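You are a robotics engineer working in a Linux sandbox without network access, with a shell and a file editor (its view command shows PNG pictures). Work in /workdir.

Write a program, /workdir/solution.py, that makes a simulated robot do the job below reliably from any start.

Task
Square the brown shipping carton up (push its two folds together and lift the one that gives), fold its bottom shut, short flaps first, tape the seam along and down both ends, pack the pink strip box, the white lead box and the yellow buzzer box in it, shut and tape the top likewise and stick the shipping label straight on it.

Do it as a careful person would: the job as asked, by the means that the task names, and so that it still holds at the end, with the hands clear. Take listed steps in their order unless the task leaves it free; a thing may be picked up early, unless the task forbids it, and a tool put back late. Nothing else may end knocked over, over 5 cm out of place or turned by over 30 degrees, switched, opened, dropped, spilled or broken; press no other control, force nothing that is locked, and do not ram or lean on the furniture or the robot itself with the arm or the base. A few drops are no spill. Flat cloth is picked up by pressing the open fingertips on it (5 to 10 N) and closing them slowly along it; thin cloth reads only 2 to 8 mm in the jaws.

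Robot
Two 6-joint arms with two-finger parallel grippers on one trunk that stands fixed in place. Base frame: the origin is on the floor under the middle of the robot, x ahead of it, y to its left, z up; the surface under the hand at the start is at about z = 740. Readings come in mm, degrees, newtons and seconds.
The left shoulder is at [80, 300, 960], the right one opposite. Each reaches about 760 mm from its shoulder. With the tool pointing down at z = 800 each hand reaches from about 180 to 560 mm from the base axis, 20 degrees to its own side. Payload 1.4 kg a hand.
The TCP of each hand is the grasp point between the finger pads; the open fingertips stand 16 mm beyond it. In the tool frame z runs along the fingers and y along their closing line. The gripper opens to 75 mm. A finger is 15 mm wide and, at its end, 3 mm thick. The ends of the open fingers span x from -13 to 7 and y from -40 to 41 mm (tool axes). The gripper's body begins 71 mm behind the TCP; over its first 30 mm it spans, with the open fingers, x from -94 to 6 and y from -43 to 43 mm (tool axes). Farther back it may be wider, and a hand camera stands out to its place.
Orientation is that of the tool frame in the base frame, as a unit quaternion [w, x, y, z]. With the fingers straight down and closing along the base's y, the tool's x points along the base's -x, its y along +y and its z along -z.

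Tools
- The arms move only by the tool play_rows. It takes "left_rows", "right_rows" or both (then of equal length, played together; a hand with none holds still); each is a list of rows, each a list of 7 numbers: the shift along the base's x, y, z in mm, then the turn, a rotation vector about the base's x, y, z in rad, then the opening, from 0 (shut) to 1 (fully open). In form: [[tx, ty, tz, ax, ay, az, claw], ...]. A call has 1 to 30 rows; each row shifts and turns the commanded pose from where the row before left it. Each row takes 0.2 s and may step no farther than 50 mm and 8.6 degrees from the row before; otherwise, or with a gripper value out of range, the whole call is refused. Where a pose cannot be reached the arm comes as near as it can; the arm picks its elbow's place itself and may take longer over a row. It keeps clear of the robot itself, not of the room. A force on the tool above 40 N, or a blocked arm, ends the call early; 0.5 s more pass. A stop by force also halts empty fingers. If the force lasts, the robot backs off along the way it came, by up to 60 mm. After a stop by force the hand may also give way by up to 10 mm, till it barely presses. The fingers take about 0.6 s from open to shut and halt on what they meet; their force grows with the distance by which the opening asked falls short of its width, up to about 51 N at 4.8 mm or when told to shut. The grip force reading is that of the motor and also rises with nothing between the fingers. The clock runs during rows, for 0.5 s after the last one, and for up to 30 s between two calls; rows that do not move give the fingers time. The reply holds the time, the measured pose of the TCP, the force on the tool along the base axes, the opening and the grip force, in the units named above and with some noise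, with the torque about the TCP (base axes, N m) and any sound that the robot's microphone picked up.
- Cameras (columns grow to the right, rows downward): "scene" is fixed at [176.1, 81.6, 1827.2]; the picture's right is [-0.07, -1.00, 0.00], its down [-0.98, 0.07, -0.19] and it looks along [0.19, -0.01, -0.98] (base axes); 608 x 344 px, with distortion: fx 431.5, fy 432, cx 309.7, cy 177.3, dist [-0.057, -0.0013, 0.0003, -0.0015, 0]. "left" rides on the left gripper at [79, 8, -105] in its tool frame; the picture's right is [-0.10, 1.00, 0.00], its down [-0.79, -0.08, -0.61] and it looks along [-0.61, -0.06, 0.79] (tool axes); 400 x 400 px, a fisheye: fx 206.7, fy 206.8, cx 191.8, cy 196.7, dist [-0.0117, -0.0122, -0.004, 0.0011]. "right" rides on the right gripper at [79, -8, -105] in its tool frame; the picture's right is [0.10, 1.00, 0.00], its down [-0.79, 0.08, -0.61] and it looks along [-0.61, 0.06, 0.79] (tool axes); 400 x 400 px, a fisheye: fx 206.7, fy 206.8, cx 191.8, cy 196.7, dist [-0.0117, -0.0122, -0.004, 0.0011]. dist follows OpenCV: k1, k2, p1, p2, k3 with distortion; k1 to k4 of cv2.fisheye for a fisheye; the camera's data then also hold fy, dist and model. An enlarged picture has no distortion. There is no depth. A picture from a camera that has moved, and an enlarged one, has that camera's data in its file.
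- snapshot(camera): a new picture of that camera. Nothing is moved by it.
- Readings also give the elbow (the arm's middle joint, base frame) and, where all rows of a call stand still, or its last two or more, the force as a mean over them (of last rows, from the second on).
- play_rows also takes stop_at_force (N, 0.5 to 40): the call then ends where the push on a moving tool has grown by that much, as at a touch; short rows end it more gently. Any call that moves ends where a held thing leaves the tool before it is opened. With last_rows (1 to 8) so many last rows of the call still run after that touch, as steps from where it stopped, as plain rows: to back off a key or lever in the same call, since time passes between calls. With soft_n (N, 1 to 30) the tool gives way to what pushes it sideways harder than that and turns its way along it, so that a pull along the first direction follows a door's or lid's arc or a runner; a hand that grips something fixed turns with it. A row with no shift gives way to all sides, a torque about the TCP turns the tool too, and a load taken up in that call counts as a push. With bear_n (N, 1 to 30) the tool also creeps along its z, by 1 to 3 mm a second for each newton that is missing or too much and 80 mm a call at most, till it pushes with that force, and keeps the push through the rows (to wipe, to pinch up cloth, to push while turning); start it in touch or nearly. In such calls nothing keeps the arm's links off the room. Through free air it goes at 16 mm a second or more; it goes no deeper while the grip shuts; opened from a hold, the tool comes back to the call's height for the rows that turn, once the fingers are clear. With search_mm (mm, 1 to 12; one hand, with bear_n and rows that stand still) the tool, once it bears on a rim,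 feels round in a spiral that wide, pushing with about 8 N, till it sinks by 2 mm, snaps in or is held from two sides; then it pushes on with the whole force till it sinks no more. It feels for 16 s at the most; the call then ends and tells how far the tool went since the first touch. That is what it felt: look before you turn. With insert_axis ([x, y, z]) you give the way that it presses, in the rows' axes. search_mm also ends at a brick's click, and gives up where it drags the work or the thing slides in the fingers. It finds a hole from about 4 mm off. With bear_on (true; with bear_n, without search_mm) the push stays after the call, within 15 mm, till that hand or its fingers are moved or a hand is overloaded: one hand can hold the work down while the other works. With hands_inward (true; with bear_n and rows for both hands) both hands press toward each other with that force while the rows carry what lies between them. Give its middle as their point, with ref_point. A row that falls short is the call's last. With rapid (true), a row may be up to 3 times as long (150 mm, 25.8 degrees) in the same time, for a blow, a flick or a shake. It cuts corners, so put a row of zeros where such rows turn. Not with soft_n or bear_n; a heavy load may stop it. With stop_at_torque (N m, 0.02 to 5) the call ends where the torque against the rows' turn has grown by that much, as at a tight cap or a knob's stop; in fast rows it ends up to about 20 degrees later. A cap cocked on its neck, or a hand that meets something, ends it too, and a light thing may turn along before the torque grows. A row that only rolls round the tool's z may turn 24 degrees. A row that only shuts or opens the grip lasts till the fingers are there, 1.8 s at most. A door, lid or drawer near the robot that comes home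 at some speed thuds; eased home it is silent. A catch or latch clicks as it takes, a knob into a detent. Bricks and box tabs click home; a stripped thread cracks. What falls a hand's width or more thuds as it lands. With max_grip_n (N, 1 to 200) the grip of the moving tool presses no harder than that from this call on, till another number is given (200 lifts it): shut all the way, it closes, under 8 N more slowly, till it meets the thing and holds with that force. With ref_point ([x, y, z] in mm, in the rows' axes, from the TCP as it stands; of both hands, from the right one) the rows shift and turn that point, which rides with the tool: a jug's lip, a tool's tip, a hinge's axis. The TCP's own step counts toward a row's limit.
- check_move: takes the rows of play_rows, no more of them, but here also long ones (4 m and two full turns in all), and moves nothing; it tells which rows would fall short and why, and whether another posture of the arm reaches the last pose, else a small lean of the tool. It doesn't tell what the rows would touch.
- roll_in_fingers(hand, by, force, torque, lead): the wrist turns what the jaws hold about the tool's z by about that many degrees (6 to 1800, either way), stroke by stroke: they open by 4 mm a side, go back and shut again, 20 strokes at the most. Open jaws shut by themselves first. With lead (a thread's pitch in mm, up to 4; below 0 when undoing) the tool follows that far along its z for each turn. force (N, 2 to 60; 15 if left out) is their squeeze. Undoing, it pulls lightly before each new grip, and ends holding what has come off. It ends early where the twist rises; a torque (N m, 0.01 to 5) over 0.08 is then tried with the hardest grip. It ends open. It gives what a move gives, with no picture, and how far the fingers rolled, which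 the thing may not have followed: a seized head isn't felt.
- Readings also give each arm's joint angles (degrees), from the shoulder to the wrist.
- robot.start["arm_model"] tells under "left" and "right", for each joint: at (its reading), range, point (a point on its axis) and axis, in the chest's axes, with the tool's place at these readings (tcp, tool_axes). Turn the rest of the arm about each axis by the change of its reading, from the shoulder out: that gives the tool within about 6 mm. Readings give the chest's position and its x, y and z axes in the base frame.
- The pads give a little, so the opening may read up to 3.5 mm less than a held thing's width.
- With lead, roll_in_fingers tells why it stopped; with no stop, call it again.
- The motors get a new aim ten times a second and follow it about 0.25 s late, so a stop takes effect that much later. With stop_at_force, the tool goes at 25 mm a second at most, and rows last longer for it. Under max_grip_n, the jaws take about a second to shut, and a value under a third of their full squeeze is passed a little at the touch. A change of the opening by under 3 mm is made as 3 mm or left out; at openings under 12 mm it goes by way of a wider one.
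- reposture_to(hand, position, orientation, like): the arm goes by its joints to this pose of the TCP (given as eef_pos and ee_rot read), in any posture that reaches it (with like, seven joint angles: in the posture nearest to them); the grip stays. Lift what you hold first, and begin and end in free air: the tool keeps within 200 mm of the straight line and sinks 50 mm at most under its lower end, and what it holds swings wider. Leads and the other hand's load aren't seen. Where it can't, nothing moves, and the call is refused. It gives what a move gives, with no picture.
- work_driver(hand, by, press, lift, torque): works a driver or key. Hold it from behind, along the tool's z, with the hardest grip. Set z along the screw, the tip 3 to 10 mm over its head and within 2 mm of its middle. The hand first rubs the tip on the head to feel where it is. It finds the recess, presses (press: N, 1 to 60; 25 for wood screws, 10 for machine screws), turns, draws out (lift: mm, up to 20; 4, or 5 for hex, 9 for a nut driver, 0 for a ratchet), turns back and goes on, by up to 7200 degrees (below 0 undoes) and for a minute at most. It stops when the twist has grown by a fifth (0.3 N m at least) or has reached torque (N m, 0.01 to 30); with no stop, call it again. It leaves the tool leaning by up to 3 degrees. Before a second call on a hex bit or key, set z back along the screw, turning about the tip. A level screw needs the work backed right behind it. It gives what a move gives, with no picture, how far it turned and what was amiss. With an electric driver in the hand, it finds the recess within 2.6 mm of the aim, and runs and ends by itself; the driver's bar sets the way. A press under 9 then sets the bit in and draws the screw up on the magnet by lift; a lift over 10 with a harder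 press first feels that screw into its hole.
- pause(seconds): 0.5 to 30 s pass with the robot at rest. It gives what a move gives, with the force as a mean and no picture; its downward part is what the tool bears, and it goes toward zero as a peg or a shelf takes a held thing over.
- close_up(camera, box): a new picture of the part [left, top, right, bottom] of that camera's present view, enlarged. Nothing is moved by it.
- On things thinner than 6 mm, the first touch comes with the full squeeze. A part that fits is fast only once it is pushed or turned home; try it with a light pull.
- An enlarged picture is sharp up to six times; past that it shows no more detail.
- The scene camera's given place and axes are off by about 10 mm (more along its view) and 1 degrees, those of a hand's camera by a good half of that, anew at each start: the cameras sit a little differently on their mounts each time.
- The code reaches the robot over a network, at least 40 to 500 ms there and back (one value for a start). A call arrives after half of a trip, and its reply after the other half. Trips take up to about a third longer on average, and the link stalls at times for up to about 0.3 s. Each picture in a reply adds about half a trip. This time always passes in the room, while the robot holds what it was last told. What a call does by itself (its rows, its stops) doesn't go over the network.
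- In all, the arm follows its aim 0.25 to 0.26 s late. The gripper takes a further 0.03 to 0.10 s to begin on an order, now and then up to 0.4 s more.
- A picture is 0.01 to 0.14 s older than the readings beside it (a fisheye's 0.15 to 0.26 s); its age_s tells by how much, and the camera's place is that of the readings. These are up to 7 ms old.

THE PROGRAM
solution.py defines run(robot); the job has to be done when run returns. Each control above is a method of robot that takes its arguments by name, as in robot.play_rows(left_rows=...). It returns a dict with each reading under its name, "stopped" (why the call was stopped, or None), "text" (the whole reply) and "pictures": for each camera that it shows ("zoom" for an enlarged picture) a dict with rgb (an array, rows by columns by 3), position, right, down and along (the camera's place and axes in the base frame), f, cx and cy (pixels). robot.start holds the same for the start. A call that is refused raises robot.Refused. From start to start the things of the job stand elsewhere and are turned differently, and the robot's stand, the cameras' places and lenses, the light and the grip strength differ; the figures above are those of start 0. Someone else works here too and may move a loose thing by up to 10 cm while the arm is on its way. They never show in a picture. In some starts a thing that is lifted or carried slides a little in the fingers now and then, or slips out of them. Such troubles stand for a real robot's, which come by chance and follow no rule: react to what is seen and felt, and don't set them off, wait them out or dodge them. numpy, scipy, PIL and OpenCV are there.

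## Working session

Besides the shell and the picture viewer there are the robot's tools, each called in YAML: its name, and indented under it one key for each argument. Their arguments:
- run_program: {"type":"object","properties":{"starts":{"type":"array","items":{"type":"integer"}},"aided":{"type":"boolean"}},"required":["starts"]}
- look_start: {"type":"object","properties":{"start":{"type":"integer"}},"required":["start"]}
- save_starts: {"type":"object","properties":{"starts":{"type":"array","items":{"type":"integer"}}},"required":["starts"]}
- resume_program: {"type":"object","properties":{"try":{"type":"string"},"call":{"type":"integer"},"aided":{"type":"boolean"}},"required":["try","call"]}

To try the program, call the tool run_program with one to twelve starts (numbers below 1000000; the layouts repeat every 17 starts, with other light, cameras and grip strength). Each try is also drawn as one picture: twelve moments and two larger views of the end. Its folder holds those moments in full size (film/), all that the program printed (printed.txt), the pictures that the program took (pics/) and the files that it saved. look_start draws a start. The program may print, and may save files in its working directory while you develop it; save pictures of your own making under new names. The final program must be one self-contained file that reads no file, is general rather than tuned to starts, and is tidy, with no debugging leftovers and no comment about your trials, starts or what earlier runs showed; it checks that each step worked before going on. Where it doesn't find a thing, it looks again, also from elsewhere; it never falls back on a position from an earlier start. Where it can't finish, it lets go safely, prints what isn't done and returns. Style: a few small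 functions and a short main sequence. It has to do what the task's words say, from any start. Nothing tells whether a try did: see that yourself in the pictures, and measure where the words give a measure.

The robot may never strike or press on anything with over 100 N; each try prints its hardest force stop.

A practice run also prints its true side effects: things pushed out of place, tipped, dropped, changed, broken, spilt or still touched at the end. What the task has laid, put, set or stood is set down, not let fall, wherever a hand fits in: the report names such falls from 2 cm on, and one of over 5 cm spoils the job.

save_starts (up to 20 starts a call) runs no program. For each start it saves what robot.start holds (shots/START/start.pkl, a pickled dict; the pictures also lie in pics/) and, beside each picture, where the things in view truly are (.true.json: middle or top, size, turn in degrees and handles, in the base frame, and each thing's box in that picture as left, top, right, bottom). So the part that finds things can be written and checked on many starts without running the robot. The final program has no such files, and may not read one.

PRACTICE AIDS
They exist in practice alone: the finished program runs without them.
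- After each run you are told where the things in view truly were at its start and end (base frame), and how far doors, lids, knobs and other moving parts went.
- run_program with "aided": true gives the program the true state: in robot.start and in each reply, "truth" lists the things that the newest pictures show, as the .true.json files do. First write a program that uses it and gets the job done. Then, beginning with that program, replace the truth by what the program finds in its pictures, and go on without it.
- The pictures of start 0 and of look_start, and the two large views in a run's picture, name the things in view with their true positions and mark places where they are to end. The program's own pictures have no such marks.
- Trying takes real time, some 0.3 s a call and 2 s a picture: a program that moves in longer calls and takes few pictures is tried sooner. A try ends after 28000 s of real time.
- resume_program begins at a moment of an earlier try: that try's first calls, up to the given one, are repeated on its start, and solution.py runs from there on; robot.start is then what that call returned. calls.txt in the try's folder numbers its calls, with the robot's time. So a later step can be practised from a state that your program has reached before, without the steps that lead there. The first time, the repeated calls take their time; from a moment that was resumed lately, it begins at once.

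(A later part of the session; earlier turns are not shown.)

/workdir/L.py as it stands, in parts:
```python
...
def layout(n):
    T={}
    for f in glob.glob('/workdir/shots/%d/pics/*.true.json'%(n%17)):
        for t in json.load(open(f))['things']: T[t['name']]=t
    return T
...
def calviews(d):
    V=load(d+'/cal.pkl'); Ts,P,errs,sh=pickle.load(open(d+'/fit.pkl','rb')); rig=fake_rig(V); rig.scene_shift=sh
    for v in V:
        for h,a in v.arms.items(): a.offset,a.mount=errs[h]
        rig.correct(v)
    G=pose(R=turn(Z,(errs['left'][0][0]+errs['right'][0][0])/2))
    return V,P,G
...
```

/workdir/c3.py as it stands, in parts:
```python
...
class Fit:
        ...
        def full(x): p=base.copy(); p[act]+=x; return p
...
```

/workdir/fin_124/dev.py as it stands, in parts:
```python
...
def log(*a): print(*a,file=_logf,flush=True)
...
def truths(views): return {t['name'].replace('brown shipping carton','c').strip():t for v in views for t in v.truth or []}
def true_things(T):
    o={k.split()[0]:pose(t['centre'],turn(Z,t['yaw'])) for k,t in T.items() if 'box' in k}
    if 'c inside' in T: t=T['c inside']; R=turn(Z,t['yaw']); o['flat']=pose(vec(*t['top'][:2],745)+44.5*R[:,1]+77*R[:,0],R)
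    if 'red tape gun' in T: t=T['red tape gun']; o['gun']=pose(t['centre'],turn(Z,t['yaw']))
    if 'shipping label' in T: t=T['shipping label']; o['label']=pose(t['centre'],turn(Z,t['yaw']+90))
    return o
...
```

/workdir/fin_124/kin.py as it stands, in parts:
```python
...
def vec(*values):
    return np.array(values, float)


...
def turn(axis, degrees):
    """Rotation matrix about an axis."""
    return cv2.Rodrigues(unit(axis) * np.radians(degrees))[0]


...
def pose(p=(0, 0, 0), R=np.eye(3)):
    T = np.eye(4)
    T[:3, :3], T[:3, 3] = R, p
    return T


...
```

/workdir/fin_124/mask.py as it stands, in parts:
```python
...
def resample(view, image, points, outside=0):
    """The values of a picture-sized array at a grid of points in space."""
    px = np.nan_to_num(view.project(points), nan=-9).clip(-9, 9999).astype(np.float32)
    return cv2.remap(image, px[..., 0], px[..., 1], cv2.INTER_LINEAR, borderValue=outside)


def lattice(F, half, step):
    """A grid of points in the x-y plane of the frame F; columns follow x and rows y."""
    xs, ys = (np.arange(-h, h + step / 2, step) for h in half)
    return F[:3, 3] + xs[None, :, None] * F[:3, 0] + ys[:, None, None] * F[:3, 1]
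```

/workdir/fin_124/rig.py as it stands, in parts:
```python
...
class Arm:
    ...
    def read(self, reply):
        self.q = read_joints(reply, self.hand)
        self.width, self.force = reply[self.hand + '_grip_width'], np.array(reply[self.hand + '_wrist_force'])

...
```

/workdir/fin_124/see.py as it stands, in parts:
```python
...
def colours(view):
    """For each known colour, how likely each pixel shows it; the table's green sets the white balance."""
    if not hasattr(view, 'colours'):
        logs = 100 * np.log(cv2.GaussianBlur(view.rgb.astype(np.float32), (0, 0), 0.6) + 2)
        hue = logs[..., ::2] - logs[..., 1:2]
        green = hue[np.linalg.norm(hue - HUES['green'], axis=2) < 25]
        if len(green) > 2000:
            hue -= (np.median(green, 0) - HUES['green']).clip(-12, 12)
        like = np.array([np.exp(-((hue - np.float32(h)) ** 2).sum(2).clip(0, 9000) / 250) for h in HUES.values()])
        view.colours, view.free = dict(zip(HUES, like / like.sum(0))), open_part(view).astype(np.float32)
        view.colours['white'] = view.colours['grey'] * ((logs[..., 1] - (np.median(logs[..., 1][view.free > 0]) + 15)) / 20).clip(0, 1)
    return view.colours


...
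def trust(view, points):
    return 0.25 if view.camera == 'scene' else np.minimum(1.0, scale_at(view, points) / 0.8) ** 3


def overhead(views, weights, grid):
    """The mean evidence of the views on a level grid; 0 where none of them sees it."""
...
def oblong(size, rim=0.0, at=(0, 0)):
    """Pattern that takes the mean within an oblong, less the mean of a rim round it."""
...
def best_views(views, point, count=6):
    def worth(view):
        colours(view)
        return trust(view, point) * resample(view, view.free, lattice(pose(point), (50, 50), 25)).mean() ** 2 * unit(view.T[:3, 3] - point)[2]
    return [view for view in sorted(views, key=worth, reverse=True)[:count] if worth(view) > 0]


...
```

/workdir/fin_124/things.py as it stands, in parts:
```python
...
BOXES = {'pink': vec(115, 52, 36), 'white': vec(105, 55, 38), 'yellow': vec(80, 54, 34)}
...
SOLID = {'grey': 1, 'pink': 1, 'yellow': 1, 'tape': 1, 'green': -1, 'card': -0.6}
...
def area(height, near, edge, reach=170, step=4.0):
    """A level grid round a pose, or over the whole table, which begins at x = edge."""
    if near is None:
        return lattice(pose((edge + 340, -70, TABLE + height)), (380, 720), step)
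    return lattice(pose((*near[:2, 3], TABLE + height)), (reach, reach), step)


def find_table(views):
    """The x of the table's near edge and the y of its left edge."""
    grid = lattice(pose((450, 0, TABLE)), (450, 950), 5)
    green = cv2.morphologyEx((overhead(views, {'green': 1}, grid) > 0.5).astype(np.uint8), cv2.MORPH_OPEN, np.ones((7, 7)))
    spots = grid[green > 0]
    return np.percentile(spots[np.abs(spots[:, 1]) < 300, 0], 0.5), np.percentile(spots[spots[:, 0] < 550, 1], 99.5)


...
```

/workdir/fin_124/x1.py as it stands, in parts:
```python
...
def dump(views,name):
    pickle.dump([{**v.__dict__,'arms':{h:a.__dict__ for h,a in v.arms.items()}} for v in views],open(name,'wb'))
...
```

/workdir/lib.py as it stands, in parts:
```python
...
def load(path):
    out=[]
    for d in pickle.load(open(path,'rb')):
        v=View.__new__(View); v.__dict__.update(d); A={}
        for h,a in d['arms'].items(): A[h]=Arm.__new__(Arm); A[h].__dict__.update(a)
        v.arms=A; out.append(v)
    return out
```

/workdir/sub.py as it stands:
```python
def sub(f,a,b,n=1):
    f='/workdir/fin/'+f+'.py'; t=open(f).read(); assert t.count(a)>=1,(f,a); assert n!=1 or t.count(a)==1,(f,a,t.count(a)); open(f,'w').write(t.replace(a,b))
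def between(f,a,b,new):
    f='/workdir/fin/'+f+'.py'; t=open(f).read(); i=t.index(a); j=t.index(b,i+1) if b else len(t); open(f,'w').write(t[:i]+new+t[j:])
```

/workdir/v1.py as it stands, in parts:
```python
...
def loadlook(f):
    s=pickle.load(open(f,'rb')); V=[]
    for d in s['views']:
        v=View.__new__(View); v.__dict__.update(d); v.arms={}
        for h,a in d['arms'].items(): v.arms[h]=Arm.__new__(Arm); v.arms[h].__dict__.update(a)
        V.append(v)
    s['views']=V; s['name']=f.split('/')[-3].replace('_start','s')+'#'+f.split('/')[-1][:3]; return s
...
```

```bash
cd /workdir; cat fin/cal.py; sed -n '2,3p' runs/124_start36/log.txt; sed -n '1,60p' fin/kin.py | grep -n "JOINT_LOW\|JOINT_HIGH\|^[A-Z_]* =" 
```

```text
from mask import *

PLANES = [(pose((480, 0, 755), turn(Z, -90)), (660, 330)), (pose((740, 0, 873), turn(Z, -90) @ turn(X, 60)), (520, 280))]
LIKELY_ERROR = np.r_[np.tile([3] * 6 + [4] * 3 + [0.6] * 3, 2), [10] * 3, [1] * 3]


def features(view, F, half, step=1.5):
    """Places and descriptors of printed marks, taken from the picture as laid on a plane."""
    grid = lattice(F, half, step)
    towards = view.T[:3, 3] - grid
    detail = towards @ F[:3, 2] / (towards ** 2).sum(2) * view.f[0]
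    usable = cv2.erode(resample(view, open_part(view), grid) * (detail > 0.15).astype(np.uint8), np.ones((11, 11), np.uint8), borderValue=0)
    grey = resample(view, cv2.cvtColor(view.rgb, cv2.COLOR_RGB2GRAY), grid)
    sift = cv2.SIFT_create(contrastThreshold=0.02, edgeThreshold=6)
    found = {(round(k.pt[0]), round(k.pt[1]), round(k.size)): k for k in sift.detect(grey, usable) if k.size < 12}
    marks = [cv2.KeyPoint(*k.pt, k.size, 0, k.response, k.octave) for k in found.values()]
    if len(marks) < 3:
        return np.zeros((0, 3)), np.zeros((0, 128), np.float32)
    marks, looks = sift.compute(grey, marks)
    places = (np.array([k.pt for k in marks]) - 0.25) * step - half
    return apply(F, np.c_[places, np.zeros(len(places))]), looks


def match_marks(views):
    """For every mark its view and its direction from that camera, and the pairs of marks that look alike."""
    owner, sight, pairs = [], [], []
    for F, half in PLANES:
        seen = []
        for k, view in enumerate(views):
            places, looks = features(view, F, half)
            for first, others, their in seen if len(places) else ():
                unlike = (looks ** 2).sum(1)[:, None] + (their ** 2).sum(1) - 2 * looks @ their.T
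                unlike += 1e6 * (cdist(places, others) > 200)
                best, two = unlike.argmin(1), np.partition(unlike, 1, axis=1)
                good = (two[:, 0] < 0.45 * two[:, 1]) & (two[:, 0] < 200 ** 2) & (unlike.argmin(0)[best] == np.arange(len(best)))
                pairs.append(np.c_[len(owner) + np.flatnonzero(good), first + best[good]])
            if len(places):
                seen.append((len(owner), places, looks))
                owner += [k] * len(places)
                sight.append(units(apply(inv(view.T), places)))
    return np.array(owner), np.vstack(sight), np.vstack(pairs)


def set_errors(rig, views, errors):
    """Give the arms and cameras these errors; returns the poses of the views."""
    for hand, own in zip(SIDE, (errors[:12], errors[12:24])):
        for arm in [rig.arms[hand]] + [view.arms[hand] for view in views]:
            arm.offset, arm.mount = own[:6], nudge(own[6:])
    place = pose(rig.robot.start['pictures']['scene']['position'])
    rig.scene_shift = place @ nudge(errors[24:]) @ inv(place)
    for view in views:
        rig.correct(view)
    return np.array([view.T for view in views])


def refine(misses, x, likely, scale, rounds=2):
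    """Robust least squares; likely holds the usual sizes of the unknowns."""
    for _ in range(rounds):
        now = misses(x)
        slope = np.column_stack([(misses(x + 1e-3 * e) - now) / 1e-3 for e in np.eye(len(x))])
        weighted = slope.T * (0.2 / (scale ** 2 + now ** 2))
        x = x - np.linalg.solve(weighted @ slope + np.diag(likely ** -2.0), weighted @ now + x / likely ** 2)
    return x


def meet(origins, rays, group, weight):
    """The points where groups of rays meet, and each ray's miss in pixels and its length."""
    across = (np.eye(3) - rays[:, :, None] * rays[:, None]) * weight[:, None, None]
    add = coo_matrix((np.ones(len(group)), (group, np.arange(len(group))))).tocsr()
    points = np.linalg.solve((add @ across.reshape(-1, 9)).reshape(-1, 3, 3) + 1e-12 * np.eye(3), (add @ (across @ origins[..., None])[..., 0])[..., None])[..., 0]
    reach = points[group] - origins
    return points, 207 * (units(reach) - rays), np.linalg.norm(reach, axis=1)


def calibrate(rig, views):
    """Find the errors of the joints and cameras from marks seen in several views; returns the marks' places."""
    owner, sight, pairs = match_marks(views)
    scene = np.array([view.camera == 'scene' for view in views])[owner]
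    pairs = pairs[~scene[pairs].all(1)]

    def rays(errors, *marks):
        T = set_errors(rig, views, errors)
        return [(T[owner[k], :3, 3], (T[owner[k], :3, :3] @ sight[k, :, None])[..., 0]) for k in marks]

    def pair_misses(errors, pairs):
        (p, a), (q, b) = rays(errors, *pairs.T)
        m, n = np.cross(units(q - p), a), np.cross(units(q - p), b)
        return 207 * (m * b).sum(1) / np.sqrt((m * m).sum(1) + (n * n).sum(1) + 1e-4)
    errors = np.zeros(len(LIKELY_ERROR))
    for scale in (8, 3, 1):
        errors = refine(lambda e: pair_misses(e, pairs[::1 + len(pairs) // 6000]), errors, LIKELY_ERROR, scale)
    for limit in (2.0, 1.2):
        links = pairs[np.abs(pair_misses(errors, pairs)) < limit]
        group = connected_components(coo_matrix((np.ones(len(links)), links.T), shape=(len(owner),) * 2), directed=False)[1]
        marks, weight, keep = np.arange(len(owner)), np.full(len(owner), 1e-5), np.ones(len(owner), bool)
        for most in (30, 8, 4, 2 * limit, 2 * limit):
            keep &= np.bincount(group, keep)[group] >= 3
            marks, weight, group = marks[keep], weight[keep], np.unique(group[keep], return_inverse=True)[1]
            for _ in range(2):
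                points, miss, length = meet(*rays(errors, marks)[0], group, weight)
                miss = np.linalg.norm(miss, axis=1)
                weight = np.minimum(length, 500) ** -2 / (1 + (3 * miss / most) ** 2)
            keep = (miss < most) & (length < np.where(scene[marks], 2500, 900))
        errors = refine(lambda e: meet(*rays(e, marks)[0], group, weight)[1].ravel(), errors, LIKELY_ERROR, 0.6)
    points, miss, _ = meet(*rays(errors, marks)[0], group, weight)
    log('cal', len(owner), len(pairs), len(marks), 'scene', scene[marks].sum(), 'rms %.2f' % np.sqrt((miss ** 2).sum(1).mean()), np.bincount(owner[marks]))  #D
    log('cal', np.array2string(errors, precision=2, max_line_width=2000))  #D
    return points[np.bincount(group) >= 4]
cal 7984 7981 2519 scene 328 rms 0.61 [183  43  33  25  12  32 106  89   0   0  51  65  89 154  72 142 104 178  24  61  75 107  85  34  76 112 162  66 129  79 120  11]
cal [  2.    -0.31   0.23   5.    -0.    -0.05   5.09   2.2  -12.48  -0.76   0.    -0.31   2.52  -0.97   0.    -0.64  -0.08  -3.32   1.43   0.64   1.68   0.11  -0.07  -0.31  -1.15  10.47   5.32   0.     0.33   2.49]
17:SIDE = {'left': 1, 'right': -1}
18:DOWN = np.diag([-1.0, 1.0, -1.0])
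19:JOINT_LOW = np.array([-140, -88, 16, -88, -88, -118.0])
20:JOINT_HIGH = np.array([140, 118, 175, 88, 88, 118.0])
21:WRIST_IN_TOOL = np.array([-44.0, 0.0, -166.3])
```

```bash
cd /workdir; python3 - <<'E'
import pickle,glob,numpy as np
np.set_printoptions(precision=1,suppress=True,linewidth=200)
LAY=pickle.load(open('layouts.pkl','rb'))
for d in sorted(glob.glob('runs/119_start*')+glob.glob('runs/124_start*')):
    s=pickle.load(open(d+'/ck01.pkl','rb')); n=int(d.split('start')[1])%17
    T,h=s['rig']['blocks']['leaflet']; foot=T[:3,3]-T[:3,:3]@(100,0,130); F=LAY[n]['foot']; G=s['dev']['G']; F=G@F
    print(d[5:],n,foot[:2],'true',F[:2,3],'yaw %.1f/%.1f'%(np.degrees(np.arctan2(T[1,0],T[0,0])),np.degrees(np.arctan2(F[1,0],F[0,0]))),'lean %.1f/%.1f'%(np.degrees(np.arccos(T[2,2])),np.degrees(np.arccos(F[2,2]))),'L',s['arms']['left']['offset'],'R',s['arms']['right']['offset'])
E
```

```text
119_start17 0 [614.5 115.4] true [614.8 121.5] yaw 7.2/7.3 lean 30.7/30.6 L [-2.1 -0.9 -0.3 -3.1 -0.8 -0.9] R [-2.7 -0.5  0.1  2.6  0.3 -0.7]
119_start18 1 [739.7 -22.8] true [745.5 -20. ] yaw -6.5/-6.3 lean 30.7/30.5 L [-1.4 -0.9  0.2 -1.9  2.6 -2.9] R [ 0.2 -0.9  0.5 -1.3 -1.4 -1.3]
119_start19 2 [778.1  -7.2] true [765.9 -16.5] yaw -1.9/-1.8 lean 31.0/30.6 L [ 2.  -0.2  0.2  4.9 -0.  -0.3] R [ 2.6 -0.9  0.2 -0.8 -0.1 -2.2]
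119_start20 3 [768.6  75.3] true [765.   79.4] yaw 2.1/2.1 lean 30.9/30.6 L [-2.1 -1.2  0.5 -1.8  0.7  2.6] R [-1.7 -0.6 -0.1  3.4  0.1  1.1]
119_start21 4 [670.9 -57.2] true [675.3 -56. ] yaw 5.2/5.3 lean 31.1/30.6 L [-1.4 -0.8 -0.1 -2.9  1.2 -1.4] R [-0.9 -0.6 -0.2 -0.1  0.1  2. ]
119_start23 6 [720.6 -49.1] true [717.5 -49.3] yaw -2.6/-2.5 lean 31.1/30.7 L [-2.1 -0.9  0.7 -3.8 -0.5 -1.6] R [-2.5  0.2 -0.1  2.8  0.4  0.8]
119_start24 7 [632.6  -9.7] true [629.4  -7.2] yaw -1.3/-1.1 lean 30.7/30.8 L [-0.5 -0.9  0.1  0.6  1.6 -1.5] R [ 0.8 -1.1  0.3 -0.4 -1.4 -2.7]
119_start25 8 [637.4 -67.3] true [626.1 -65.3] yaw 0.4/-0.2 lean 30.0/30.0 L [-2.4 -0.9  0.  -0.2  2.8  5.7] R [-0.2 -0.4  0.1  3.5 -2.1  1.1]
119_start26 9 [477.2  53. ] true [485.2  52. ] yaw 7.8/8.0 lean 31.2/31.5 L [ 2.8 -0.6  0.   0.8 -1.  -0.1] R [ 1.8 -1.4  0.5 -5.7  1.5  1. ]
119_start30 13 [572.8 -11.9] true [559.7 -11.9] yaw 0.4/0.4 lean 30.6/30.4 L [ 0.2 -0.3  0.1  2.5  0.3  2. ] R [ 0.9 -0.6  0.3  0.5 -0.7 -4.9]
119_start32 15 [587.   13.2] true [583.1   7.1] yaw 3.4/3.0 lean 30.8/30.7 L [ 1.9 -0.3 -0.2  1.6 -3.6  0.8] R [ 0.7 -0.9  0.2 -0.8  0.2 -3.2]
119_start33 16 [572.1 -62.3] true [573.7 -62.2] yaw 2.7/2.9 lean 30.4/30.2 L [ 2.9 -0.3 -0.3  3.6 -0.8  3.7] R [ 2.9 -1.5  0.  -3.5 -0.3 -0.4]
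124_start34 0 [616.6  98.6] true [615.  122.7] yaw 7.5/7.2 lean 30.7/30.6 L [-2.1 -1.1 -0.2 -2.8 -0.8 -0.5] R [-2.6 -0.6  0.1  2.6  0.3  0.6]
124_start35 1 [740.5 -21.3] true [745.8 -18.7] yaw -6.1/-6.2 lean 30.6/30.5 L [-1.3 -1.1  0.3 -1.9  2.6 -3.2] R [ 0.2 -1.   0.5 -1.3 -1.3 -1.6]
124_start36 2 [779.2 -10.1] true [768.3 -16.9] yaw -1.5/-1.6 lean 30.8/30.6 L [ 2.  -0.3  0.2  5.  -0.  -0.1] R [ 2.5 -1.   0.  -0.6 -0.1 -3.3]
124_start37 3 [771.2  77.8] true [764.   82.3] yaw 2.0/2.1 lean 30.7/30.6 L [-2.  -1.1  0.6 -1.9  0.7  2.2] R [-1.6 -0.4 -0.1  3.4  0.   1.3]
124_start39 5 [ 623.4 -107.6] true [ 615.1 -123.5] yaw -6.1/-5.9 lean 31.1/31.3 L [-0.8 -0.7  0.1 -0.3 -0.7 -2.8] R [-0.9 -0.2 -0.3  2.1  0.3 -2.4]
124_start40 6 [721.8 -57.3] true [720.3 -51.5] yaw -2.6/-2.6 lean 30.7/30.7 L [-2.3 -0.9  0.3 -3.6 -0.5 -1.4] R [-2.8 -0.  -0.1  2.9  0.4  0.5]
124_start43 9 [480.3  49.7] true [485.9  52.7] yaw 8.1/8.1 lean 31.3/31.5 L [ 3.1 -0.6 -0.1  0.9 -1.  -0.3] R [ 2.  -1.2  0.3 -5.9  1.1  1.5]
124_start44 10 [655.3  76.7] true [649.8  80.6] yaw -1.8/-1.3 lean 30.5/30.9 L [ 1.7 -0.2  0.3  2.5  1.4 -0.2] R [ 1.8 -0.9  0.7 -2.9  0.9  0.9]
124_start45 11 [613.7  -5.3] true [604.4 -14. ] yaw 1.1/1.0 lean 30.5/30.6 L [ 1.6  0.  -0.2  2.7 -1.6 -1.2] R [ 1.6 -0.8  0.3 -0.6 -1.4  0.2]
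124_start46 12 [699.5  44.9] true [691.3  54.7] yaw -1.3/-1.0 lean 31.3/31.3 L [-0.3 -0.4  0.4 -0.2  0.4 -0.7] R [-1.  -0.1 -0.2  0.7  2.8 -0.2]
124_start48 14 [622.  -79.2] true [619.7 -92.8] yaw -5.8/-5.5 lean 30.8/30.7 L [-2.7 -1.  -0.  -3.2  0.2  0.4] R [-2.7 -0.2 -0.1  3.   0.8 -5.3]
124_start49 15 [587.6  17.7] true [583.2   8.5] yaw 3.4/3.1 lean 30.6/30.7 L [ 2.  -0.4 -0.1  1.6 -3.6  0.9] R [ 0.9 -1.   0.3 -0.9  0.2 -3.3]
```

```bash
cd /workdir; for d in runs/119_start* runs/124_start*; do echo -n "${d#runs/} "; grep -m1 "^edge" $d/log.txt | sed -E 's/\|/\n/g' | sed -E 's/.*(flat|gun|label|pink|white|yellow) (\[[^]]*\] -?[0-9]+ )?(err )?/\1 /' | awk '{printf "%s; ", $0}' | sed 's/  */ /g' | cut -c1-190; echo; done; sed -n '1,16p' runs/124_start46/log.txt | grep score; sed -n '40,60p' runs/124_start46/log.txt | cut -c1-150
```

```text
119_start17 flat [1.5 1.2] -0.2; gun [0. 1.3] 0.0; label [-1.8 0.9] 0.3; pink [ 0.9 -0.2] -0.7; white [ 2.2 -1.5] 0.1; yellow [-2.8 -1.7] 46.6; 

119_start18 flat [0.4 0.7] -0.0; gun [-0.1 1.5] 0.8; label [-0.1 0.3] -0.6; pink [-0.7 0.1] -0.9; white [ 0.5 -1.3] -0.8; yellow [-0.1 -1.4] -0.9; 

119_start19 flat [ 0.3 -0.2] 1.1; gun [0.3 1. ] -0.6; label [-0.9 1.8] -0.0; pink [ 0.4 -0.9] -0.4; white [ 0.4 -0.9] -1.1; yellow [-0.5 -0.9] -0.6; 

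119_start20 flat [1.5 0.8] 0.8; gun [ 0.2 -0.1] -0.4; label [-1.6 1.7] -0.0; pink [ 0.1 -0.5] -0.6; white [ 1.1 -2.3] 0.1; yellow [-1.2 0.4] 3.5; 

119_start21 flat [-2.3 -1.4] 1.2; gun [0.2 2.5] 0.1; label [0.5 1.4] -0.1; pink [ 1.3 -1.2] -0.0; white [ 0.7 -1.4] -0.6; yellow [-0.5 0.1] -0.7; 

119_start23 flat [3. 0.3] -0.4; gun [0.7 2.5] 1.0; label [-2.6 3. ] 0.4; pink [ 0.7 -0.8] 0.3; white [-0.7 -3.1] 1.1; yellow [-1.1 -1.9] 1.2; 

119_start24 flat [-2.7 0.3] 1.2; gun [ 2.3 -1.8] 0.8; label [-0.4 -0.8] 0.7; pink [ 0.8 -0.1] 0.1; white [0.9 2.3] -0.1; yellow [-0.9 -0. ] 0.8; 

119_start25 flat [-3. -5.4] 1.0; gun [ 2.2 -2.9] 0.8; label [-1.1 -1.5] 0.3; pink [-1. 3.3] -1.2; white [0.8 3. ] -1.0; yellow [1.9 3.5] -0.9; 

119_start26 flat [ 1.1 -2.8] -0.3; gun [1.2 7. ] 0.1; label [-3.1 1.3] -0.5; pink [ 1. -1.3] -0.5; white [ 0.7 -1.4] 1.0; yellow [-0.9 -2.8] 0.9; 

119_start30 flat [-3. -0.6] 1.2; gun [ 2.5 -2.3] 1.3; label [-1.3 1.3] 1.2; pink [0.7 1.2] 0.4; white [0.9 0.5] -0.7; yellow [ 0.1 -0.1] 0.5; 

119_start32 flat [-0.9 -2.3] 0.3; gun [0.7 2.3] 0.1; label [-0.9 1.9] -0.1; pink [ 1.1 -0.8] -0.6; white [ 0.4 -0.1] 0.4; yellow [-0.4 -1. ] -1.1; 

119_start33 flat [-5.6 -0.1] -0.8; gun [ 2.2 -2.2] -0.5; label [1.6 0.5] -0.9; pink [1.7 2.4] 0.5; white [0.2 0.9] -0.7; yellow [-0.1 -1.4] 0.7; 

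124_start34 flat [-0.7 3. ] 0.3; gun [1.2 0.9] 0.3; label [-1. 0.2] 0.5; pink [-1. -0.6] 0.2; white [-0.5 -2.2] 0.4; yellow [ 1.9 -1.4] -2.3; 

124_start35 flat [0.5 0.1] 0.2; gun [0.1 1.2] 0.4; label [-0.4 0.6] -0.5; pink [-0.2 -0.1] -0.8; white [ 0.6 -0.6] -0.8; yellow [-0.6 -1.3] 0.2; 

124_start36 flat [ 1.6 -0.8] 0.2; gun [0. 1.5] 0.1; label [-1. 1.2] -0.5; pink [-0. -0.1] -0.5; white [ 0.1 -1. ] -0.2; yellow [-0.7 -0.9] -0.9; 

124_start37 flat [1.8 2.6] 0.8; gun [0.2 1.2] -0.2; label [-1.9 1.8] -0.1; pink [ 0.4 -1.3] -0.4; white [ 0.3 -3.3] 0.1; yellow [-0.7 -0.8] 3.0; 

124_start39 flat [ 0.3 -2.9] -0.2; gun [-0.7 3.1] 0.7; label [-0.5 3.8] 0.2; pink [ 1.6 -1.1] 0.1; white [ 1.1 -1.9] -0.4; yellow [-1.7 -1. ] -0.9; 

124_start40 flat [2.5 0.4] -0.3; gun [-0.3 1.9] 1.1; label [-1.3 2.7] -0.4; pink [-0.2 -1.3] -0.2; white [-0.9 -2.3] -0.0; yellow [ 0.3 -1.4] 2.2; 

124_start43 flat [ 1. -2.2] 0.2; gun [0.3 5.3] -1.2; label [-2.2 1.8] -0.3; pink [ 1.8 -1.1] -0.6; white [-0.7 -1. ] 0.0; yellow [-0.3 -2.8] -0.4; 

124_start44 flat [2.1 3. ] -0.8; gun [0. 1.7] 0.2; label [-1.8 2.5] 0.0; pink [-0.6 -1.9] -0.8; white [ 0.6 -2.4] 0.4; yellow [-0.3 -3. ] -0.6; 

124_start45 flat [-0. -2.3] -0.3; gun [0.9 1.3] 0.5; label [-1.2 1.7] -0.0; pink [-0.7 -0.5] -0.1; white [1.5 0.1] -0.1; yellow [-0.4 -0.4] 0.1; 

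124_start46 flat [-0.4 0.4] -1.4; gun [1.4 4.3] 1.2; label [-3.3 3.7] 1.2; pink [ 1.5 -3.2] 0.6; white [ 0.8 -5.2] 0.3; yellow [-116.6 -628.8] 80.2; 

124_start48 flat [-0.9 -1.3] 1.1; gun [1.1 1.1] 1.0; label [-1.3 1.7] 0.6; pink [-0.1 -1. ] -1.1; white [ 0.7 -0.4] -0.4; yellow [ 0.5 -0.1] -0.9; 

124_start49 flat [-0.3 -2.9] 0.2; gun [0.3 2.2] 0.2; label [-0.6 1.2] -0.2; pink [ 0.8 -1.1] -0.7; white [0.3 0.4] -0.3; yellow [-0.5 0.2] 1.4; 

    flat score 1.76
    gun score 2.04
    label score 2.45
    pink score 2.86
    white score 2.13
    yellow score 1.79
    white score 2.35
   #9 t211 white [419. 400.] 1 err [-0.8 -5.6] 0.9 ['s', 'l']
    yellow score 1.14
   #10 t211 yellow None ['s', 'r']
camera right (-120, 15, 0, 230) 10 0.97
    yellow score 0.89
   #11 t223 yellow None ['s', 'r']
    yellow score 1.76
   #12 t294 yellow [ 502. -477.] 29 err [-107.8 -630.5] 74.1 ['l', 'l', 'l', 'l', 'l', 'l', 'l', 'r', 'r', 'r', 'r', 'r', 'r', 'r', 's']
parking yellow (180, 0, -10, 12) -320
drag yellow (0, 1, 315, 50, -60) -143
MISHAP the yellow box is out of reach call 202
   #13 t308 sr [349.9 -70.9 742.1] yaw -3.4 tip 0 w=-1 n=0 f=0 l=0 r=0 fit 0.41 | off [ 0.6 -3. ] 0.1  tip 0
    gun score 1.95
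   #14 t308 gun [ 468. -496.] -2 err [-0.   3.7] -0.2 ['s', 'r']
    label score 2.41
   #15 t308 label [ 593. -329.] 8 err [-2.9  3.2] 0.9 ['s', 'r']
    pink score 3.11
   #16 t308 pink [330. 324.] 0 err [ 0.6 -4.9] 0.4 ['s', 'l']
    white score 2.01
   #17 t308 white [419. 400.] 0 err [-1.2 -5.9] 0.7 ['s', 'l']
    yellow score 1.15
```

```bash
cd /workdir; cat > w1.py <<'E'
exec(open("/workdir/v1.py").read().split("\nif __na"+"me__")[0])
f=glob.glob('/workdir/runs/%s/looks/%03d_*'%(sys.argv[1],int(sys.argv[2])))[0]; s=loadlook(f); V=s['views']
P=vec(*map(float,sys.argv[3:5]),774)
grid=lattice(pose(P),(90,90),1)
ims=[]
for v in best_views(V,P,4):
    C=colours(v); a=resample(v,v.rgb,grid); print(v.camera,'trust',np.round(trust(v,P),2),'hue',(lambda l:(l[[0,2]]-l[1]).round())(100*np.log(np.median(a[75:105,75:105].reshape(-1,3),0)+2.)))
    b=np.dstack([resample(v,C[k].astype(np.float32),grid) for k in ('tape','yellow','card')])*255
    ims.append(np.vstack([a,b.astype(np.uint8)]))
cv2.imwrite('/workdir/pics/m.png',np.hstack(ims)[...,::-1])
E
head -12 v1.py; python3 w1.py 124_start46 12 612 150; cp pics/m.png pics/a.png; python3 w1.py 124_start46 12 502 -477; python3 -c "
import cv2,numpy as np
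cv2.imwrite('/workdir/pics/m.png',np.hstack([cv2.imread('/workdir/pics/a.png'),cv2.imread('/workdir/pics/m.png')]))"
```

```text
exec(open('/workdir/T.py').read())
def loadlook(f):
    s=pickle.load(open(f,'rb')); V=[]
    for d in s['views']:
        v=View.__new__(View); v.__dict__.update(d); v.arms={}
        for h,a in d['arms'].items(): v.arms[h]=Arm.__new__(Arm); v.arms[h].__dict__.update(a)
        V.append(v)
    s['views']=V; s['name']=f.split('/')[-3].replace('_start','s')+'#'+f.split('/')[-1][:3]; return s
def faces(S):
    return [(S@pose((-114,0,-35),turn(Y,-90)),35),(S@pose((0,0,3)),112),(S@pose((114,0,-35),turn(Y,90)),35)]
def unfolded(v,S):
    colours(v); out=[]
right trust 0.37 hue [ 0. -8.]
left trust 0.3 hue [ 0. -5.]
scene trust 0.25 hue [ 1. -6.]
left trust 0.37 hue [ 1. -9.]
scene trust 0.25 hue [107. -23.]
left trust 0.08 hue [ 73. -72.]
right trust 0.05 hue [ 47. -84.]
left trust 0.06 hue [  44. -114.]
```

View /workdir/pics/m.png

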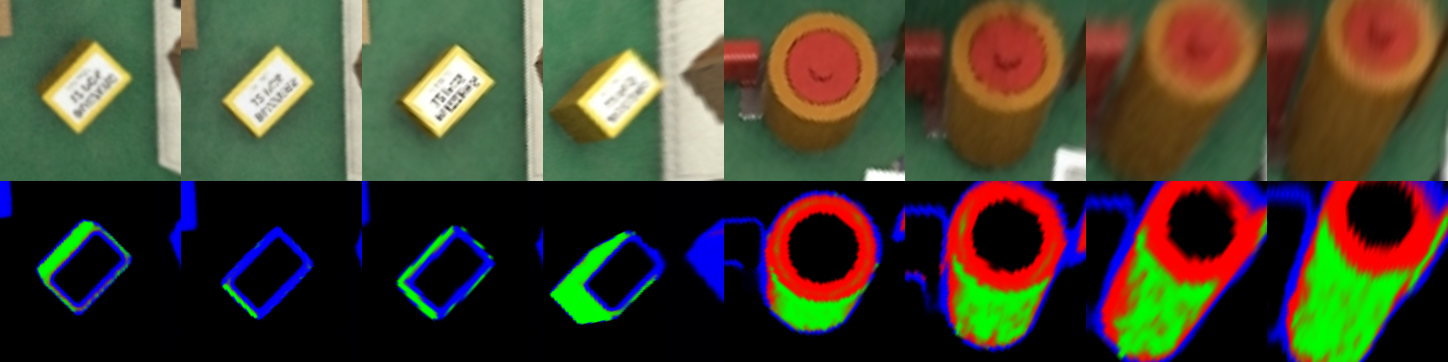

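```bash
cd /workdir; cat T.py | head -30; cat > w2.py <<'E'
exec(open("/workdir/v1.py").read().split("\nif __na"+"me__")[0])
rows=[]
for name in BOXES:
    ims=[]
    for d in sorted(glob.glob('/workdir/runs/124_*')):
        for f in sorted(glob.glob(d+'/looks/*_%s.pkl'%name)):
            s=loadlook(f)
            if s['found'] is not None and len(s['views'])<4:
                T=s['found']@pose(BOXES[name][2]/2*Z); grid=lattice(T,(70,45),1.3)
                ims.append(np.vstack([resample(v,v.rgb,grid) for v in (s['views'][0],s['views'][-1])])); break
    rows.append(np.hstack(ims))
W=max(r.shape[1] for r in rows)
cv2.imwrite('/workdir/pics/m.png',np.vstack([np.pad(r,((0,0),(0,W-r.shape[1]),(0,0))) for r in rows])[...,::-1])
E
python3 w2.py
```

```text
import os
os.environ.setdefault('MODS','kin cam plan rig mask cal see things carton hands track'); os.environ['OMP_NUM_THREADS']='1'
exec(open('/workdir/L.py').read())
cv2.setNumThreads(1)
np.set_printoptions(precision=1,suppress=True,linewidth=200)
def case(f):
    s=pickle.load(open(f,'rb')); V=[]
    for d in s['views']:
        v=View.__new__(View); v.__dict__.update(d); v.arms={}
        for h,a in d['arms'].items(): v.arms[h]=Arm.__new__(Arm); v.arms[h].__dict__.update(a)
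        V.append(v)
    s['views']=V; s['guess']=Carton(s['guess'][0],**s['guess'][1]); s['legs']=s['true'] and s['true'][2]; s['true']=s['true'] and Carton(s['true'][0],**s['true'][1]); s['name']=f.split('/')[-3].replace('_start','s')+'#'+str(int(f.split('/')[-1][:3])); return s
def files(*pats): return [f for p in pats for f in sorted(glob.glob('/workdir/runs/%s*/looks/%s*_carton.pkl'%(p.split('#')[0].replace('s','_start'),'%03d'%int(p.split('#')[1]) if '#' in p else '')))]
def drawc(im,v,c,col,k):
    for q in c.corners():
        p=v.project(np.vstack([a+(b-a)*s for a,b in zip(q,np.roll(q,-1,0)) for s in np.linspace(0,1,8)]))
        for a,b in zip(p,p[1:]):
            if np.isfinite(a+b).all() and np.abs(a).max()<3000 and np.abs(b).max()<3000: cv2.line(im,tuple(int(x) for x in ((a+.5)*k-.5)*16),tuple(int(x) for x in ((b+.5)*k-.5)*16),col,1,cv2.LINE_AA,4)
def sheet(rows,W=1400,name='m'):
    lines=[[]]
    for r in rows:
        if sum(x.shape[1] for x in lines[-1])+r.shape[1]>W and lines[-1]: lines.append([])
        lines[-1].append(r)
    lines=[np.hstack(l) for l in lines]; W=max(l.shape[1] for l in lines)
    cv2.imwrite('/workdir/pics/%s.png'%name,np.vstack([np.pad(l,((0,0),(0,W-l.shape[1]),(0,0))) for l in lines])[...,::-1])
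def panel(s,cs=(),H=300,mask=False,cams='slr'):
    ims=[]
    for v in s['views']:
        if v.camera[0] not in cams: continue
        k=H/v.rgb.shape[0]; im=v.rgb
```

View /workdir/pics/m.png

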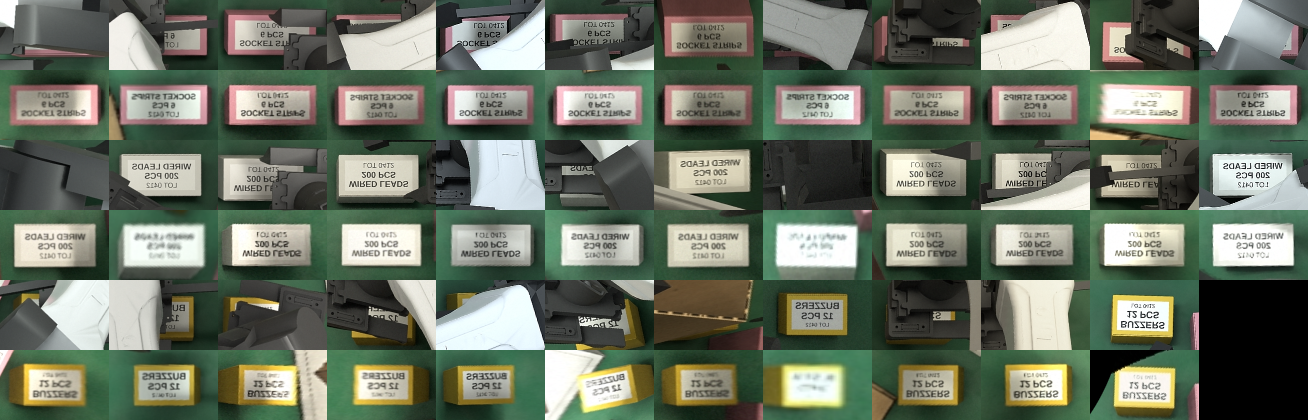

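```bash
cd /workdir; python3 - <<'E'
from sub import *
sub('see',"""        view.colours['white'] = """,
"""        view.colours['lemon'] = ((-hue[..., 1] - 1.3 * np.abs(hue[..., 0]) - 18) / 25).clip(0, 1)
        view.colours['white'] = """)
E
cat > w3.py <<'E'
exec(open("/workdir/v1.py").read().split("\nif __na"+"me__")[0])
exec(open('/workdir/fin/dev.py').read().split('def truths')[1].split('def yaw_of')[0].join(['def truths','']))
def log(*a): pass
def layers_old(views,name,grid):
    size=BOXES[name]; hues = {hue: 5 if hue == name else -4 for hue in ('pink', 'yellow', 'tape', 'red')}
    if name == 'white': hues.update(white=1, card=-2)
    return [(overhead(views, SOLID, grid), oblong(size, 16), 85), (overhead(views, hues, grid), oblong(size + 12), 75)]
def layers_new(views,name,grid):
    size=BOXES[name]
    hues={'pink':{'pink':3,'lemon':-3},'yellow':{'lemon':3,'pink':-3},'white':{'white':0.8,'pink':-3,'lemon':-3,'card':-2}}[name]
    return [(overhead(views, {'grey':1,'pink':1,'lemon':1,'green':-1,'card':-0.4}, grid), oblong(size, 16), 85), (overhead(views, hues, grid), oblong(size + 8), 75),(overhead(views,{'grey':1.5,'lemon':-2,'pink':-2,'tape':-2,'red':-2},grid),oblong(size-24),60)]
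def both(V,name,true,near,edge=230):
    out=[]
    for L in (layers_old,layers_new):
        grid=area(BOXES[name][2],near,edge); ls=L(V,name,grid); step=4.; best=np.full(grid.shape[:2],-9.)
        for yaw in range(0,180,12):
            best=np.maximum(best,sum(cv2.filter2D(p,-1,(lambda s:f(s[...,0],s[...,1]))(lattice(np.eye(4),[step*np.ceil(r/step)]*2,step)@turn(Z,yaw)).astype(np.float32),borderType=cv2.BORDER_CONSTANT) for p,f,r in ls))
        d=np.linalg.norm(grid[...,:2]-true[:2,3],axis=-1); out+=[best[d<25].max() if (d<25).any() else np.nan,best[d>45].max()]
    return out
def one(x):
    if 'looks' in x:
        s=loadlook(x); V=s['views']; T=true_things(truths(V)); k=s['thing']
        if k not in T: return []
        return [(s['name'],k,len(V),*both(V,k,s['G']@T[k],s['near'] if len(V)<4 else None))]
    V,P,G=calviews(x); T=true_things(layout(int(x.split('start')[1])))
    return [(x[-9:],k,len(V),*both(V,k,G@T[k],None)) for k in BOXES if k in T]
if __name__=='__main__':
    import multiprocessing as mp
    F=CAL+[f for k in BOXES for r in ('119','124') for f in sorted(glob.glob('/workdir/runs/%s_*/looks/*_%s.pkl'%(r,k)))]
    R=[r for l in mp.Pool(2).map(one,F,2) for r in l]; pickle.dump(R,open('/tmp/R.pkl','wb'))
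    for k in BOXES:
      for big in (1,0):
        A=np.array([r[3:] for r in R if r[1]==k and (r[2]>3)==big]); print(k,'survey' if big else 'near',len(A),'old true',np.nanpercentile(A[:,0],(0,10,50)),'other',np.percentile(A[:,1],(50,100)),'| new true',np.nanpercentile(A[:,2],(0,10,50)),'other',np.percentile(A[:,3],(50,100)),'margin',np.nanmin(A[:,2]-A[:,3]).round(2))
    for r in R:
        if not r[5]>max(2.9,r[6]+0.5): print(r[:3],np.array(r[3:]))
E
time python3 w3.py 2>&1 | tail -40
```

```text
pink survey 17 old true [2.1 2.3 2.6] other [1.8 2.2] | new true [3.2 3.2 3.5] other [2.8 3.1] margin 0.37
pink near 98 old true [2.2 2.9 3.2] other [1.9 2.6] | new true [3.2 3.7 4. ] other [2.3 3.1] margin 0.9
white survey 17 old true [1.8 1.9 2. ] other [1.5 1.7] | new true [3.1 3.3 3.4] other [2.8 3. ] margin 0.33
white near 98 old true [0.9 1.8 2.2] other [1.1 1.5] | new true [1.7 3.2 3.6] other [2.3 2.9] margin -0.5
yellow survey 20 old true [1.4 1.7 2. ] other [1.7 2.4] | new true [3.4 3.6 3.7] other [2.6 2.8] margin 0.78
yellow near 95 old true [1.6 2.5 3. ] other [2. 3.] | new true [2.8 3.6 4. ] other [2.3 2.9] margin 0.17
('99_start0', 'pink', 32) [2.7 1.8 3.6 3.1]
('97_start1', 'white', 30) [2.  1.6 3.4 3. ]
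('98_start3', 'pink', 32) [2.1 1.7 3.2 2.8]
('98_start3', 'white', 32) [2.  1.7 3.3 3. ]
('99_start4', 'white', 32) [2.  1.5 3.4 2.9]
('97_start5', 'white', 30) [2.  1.6 3.4 3. ]
('99_start6', 'white', 32) [1.9 1.5 3.2 2.9]
('97_start8', 'pink', 30) [2.3 2.  3.2 2.8]
('8_start10', 'white', 32) [1.9 1.5 3.3 2.8]
('8_start15', 'white', 32) [1.8 1.3 3.1 2.7]
('119s19#037', 'white', 2) [1.7 1.4 3.1 2.7]
('119s32#029', 'white', 2) [0.9 0.8 1.7 2.2]
('124s36#084', 'white', 2) [1.7 1.3 3.  2.6]
('124s49#018', 'white', 2) [1.3 0.9 2.4 2.4]
('119s17#042', 'yellow', 2) [2.4 2.  2.8 2.7]
('119s17#048', 'yellow', 2) [2.4 2.  2.8 2.5]
('119s17#054', 'yellow', 2) [2.5 2.  2.8 2.5]
('119s19#005', 'yellow', 2) [2.3 2.5 2.8 2.4]
('124s46#010', 'yellow', 2) [nan 1.1 nan 2.3]
('124s46#011', 'yellow', 2) [nan 0.9 nan 2.3]
('124s46#018', 'yellow', 2) [nan 1.2 nan 2.3]
('124s46#019', 'yellow', 2) [nan 0.9 nan 2.3]
('124s46#026', 'yellow', 2) [nan 1.1 nan 2.2]
('124s46#027', 'yellow', 2) [nan 0.9 nan 2.3]
real	1m15.949s
user	2m27.909s
sys	0m1.237s
```

```bash
cd /workdir; python3 - <<'E'
from sub import *
sub('see',"""        view.colours['white'] = """,
"""        view.colours['rose'] = ((hue[..., 0] + 0.8 * (hue[..., 1] + 8).clip(None, 0) - 6) / 20).clip(0, 1)
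        view.colours['white'] = """)
s=open('w3.py').read()
s=s.replace("""hues={'pink':{'pink':3,'lemon':-3},'yellow':{'lemon':3,'pink':-3},'white':{'white':0.8,'pink':-3,'lemon':-3,'card':-2}}[name]""",
"""hues={'pink':{'rose':5,'lemon':-4,'red':-5},'yellow':{'lemon':4,'rose':-4},'white':{'white':1.2,'rose':-5,'lemon':-4,'card':-1}}[name]""").replace("for L in (layers_old,layers_new):","for L in (layers_new,):").replace("    return out\n","    return out*2\n").replace("max(2.9,","max(3.3,")
open('w3.py','w').write(s)
E
time python3 w3.py 2>&1 | tail -40 | sed 's/old true.*|//'
```

```text
pink survey 17  new true [3.5 3.7 4.1] other [2.8 3.8] margin -0.07
pink near 98  new true [3.5 4.3 4.7] other [2.5 3.1] margin 1.25
white survey 17  new true [3.3 3.6 3.7] other [3.2 3.3] margin 0.29
white near 98  new true [1.8 3.5 3.9] other [2.3 3.1] margin -0.42
yellow survey 20  new true [3.7 4.  4.1] other [2.6 2.8] margin 1.1
yellow near 95  new true [3.2 4.  4.4] other [2.3 2.9] margin 0.52
('97_start1', 'white', 30) [3.7 3.3 3.7 3.3]
('98_start2', 'white', 32) [3.7 3.2 3.7 3.2]
('98_start3', 'white', 32) [3.7 3.3 3.7 3.3]
('99_start4', 'white', 32) [3.7 3.2 3.7 3.2]
('97_start5', 'white', 30) [3.7 3.3 3.7 3.3]
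('99_start6', 'white', 32) [3.6 3.3 3.6 3.3]
('98_start7', 'white', 32) [3.6 3.2 3.6 3.2]
('8_start10', 'pink', 32) [3.7 3.8 3.7 3.8]
('8_start10', 'white', 32) [3.7 3.2 3.7 3.2]
('9_start12', 'white', 32) [3.7 3.3 3.7 3.3]
('9_start14', 'white', 32) [3.7 3.2 3.7 3.2]
('8_start15', 'white', 32) [3.3 3.  3.3 3. ]
('119s19#037', 'white', 2) [3.3 2.9 3.3 2.9]
('119s32#029', 'white', 2) [1.8 2.2 1.8 2.2]
('124s36#084', 'white', 2) [3.2 2.8 3.2 2.8]
('124s49#018', 'white', 2) [2.4 2.4 2.4 2.4]
('119s17#042', 'yellow', 2) [3.2 2.7 3.2 2.7]
('119s17#048', 'yellow', 2) [3.2 2.5 3.2 2.5]
('119s17#054', 'yellow', 2) [3.2 2.5 3.2 2.5]
('119s19#005', 'yellow', 2) [3.2 2.4 3.2 2.4]
('124s46#010', 'yellow', 2) [nan 2.3 nan 2.3]
('124s46#011', 'yellow', 2) [nan 2.3 nan 2.3]
('124s46#018', 'yellow', 2) [nan 2.3 nan 2.3]
('124s46#019', 'yellow', 2) [nan 2.3 nan 2.3]
('124s46#026', 'yellow', 2) [nan 2.3 nan 2.3]
('124s46#027', 'yellow', 2) [nan 2.3 nan 2.3]
real	0m57.434s
user	1m52.014s
sys	0m1.062s
```

```bash
cd /workdir; cat > w4.py <<'E'
exec(open("/workdir/w3.py").read().split("\nif __na"+"me__")[0])
def one(x):
    V,P,G=calviews(x); T=true_things(layout(int(x.split('start')[1]))); o=[]
    edge=find_table(V)[0]
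    for name in ('pink','white'):
        grid=area(BOXES[name][2],None,edge); ls=layers_new(V,name,grid); step=4.; best=np.full(grid.shape[:2],-9.)
        for yaw in range(0,180,12):
            best=np.maximum(best,sum(cv2.filter2D(p,-1,(lambda s:f(s[...,0],s[...,1]))(lattice(np.eye(4),[step*np.ceil(r/step)]*2,step)@turn(Z,yaw)).astype(np.float32),borderType=cv2.BORDER_CONSTANT) for p,f,r in ls))
        d=np.linalg.norm(grid[...,:2]-(G@T[name])[:2,3],axis=-1); t=best[d<25].max(); best[d<45]=-9; p=grid[np.unravel_index(best.argmax(),best.shape)]
        k=min(T,key=lambda k:np.linalg.norm((G@T[k])[:2,3]-p[:2])); o.append('%s %.1f other %.1f at %s %s %.0f'%(name,t,best.max(),p[:2].round(),k,np.linalg.norm((G@T[k])[:2,3]-p[:2])))
    return x[-8:]+' '+' | '.join(o)
if __name__=='__main__':
    import multiprocessing as mp
    print('\n'.join(mp.Pool(2).map(one,CAL)))
E
python3 w4.py
```

```text
9_start0 pink 4.1 other 3.1 at [334. 394.] white 2 | white 3.8 other 3.1 at [634. 294.] pink 208
7_start1 pink 4.0 other 2.8 at [402. 386.] white 2 | white 3.7 other 3.3 at [ 750. -210.] label 231
8_start2 pink 4.3 other 2.8 at [575. 310.] white 15 | white 3.7 other 3.2 at [819. 166.] yellow 154
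8_start3 pink 3.5 other 2.8 at [473. 370.] white 5 | white 3.7 other 3.4 at [801. 246.] yellow 199
9_start4 pink 4.4 other 2.8 at [477. 302.] white 4 | white 3.7 other 3.2 at [ 725. -282.] label 239
7_start5 pink 4.1 other 2.8 at [454. 266.] white 11 | white 3.7 other 3.3 at [ 642. -310.] label 162
9_start6 pink 4.1 other 2.7 at [455. 322.] white 6 | white 3.6 other 3.3 at [ 743. -246.] label 201
8_start7 pink 4.5 other 2.7 at [252. 286.] white 7 | white 3.6 other 3.2 at [ 668. -202.] yellow 172
7_start8 pink 3.6 other 2.8 at [482. 318.] white 10 | white 3.7 other 2.9 at [670. 102.] yellow 114
8_start9 pink 4.2 other 2.8 at [235. 334.] white 10 | white 3.7 other 2.7 at [ 559. -146.] label 191
_start10 pink 3.7 other 2.9 at [ 259. -534.] gun 237 | white 3.7 other 3.2 at [691. 246.] yellow 165
_start11 pink 4.5 other 2.9 at [407. 242.] pink 46 | white 3.8 other 3.2 at [ 659. -206.] label 195
_start12 pink 4.1 other 2.8 at [442. 306.] white 14 | white 3.7 other 3.3 at [738. 218.] yellow 140
_start13 pink 4.0 other 2.9 at [216. 342.] white 10 | white 4.0 other 3.0 at [ 612. -214.] label 199
_start14 pink 4.0 other 2.8 at [396. 218.] white 5 | white 3.7 other 3.2 at [ 648. -298.] label 136
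_start15 pink 4.7 other 2.7 at [212. 362.] white 10 | white 3.6 other 3.0 at [616. 178.] pink 269
_start16 pink 4.3 other 2.7 at [382. 254.] white 5 | white 3.7 other 2.9 at [ 594. -102.] yellow 296
```

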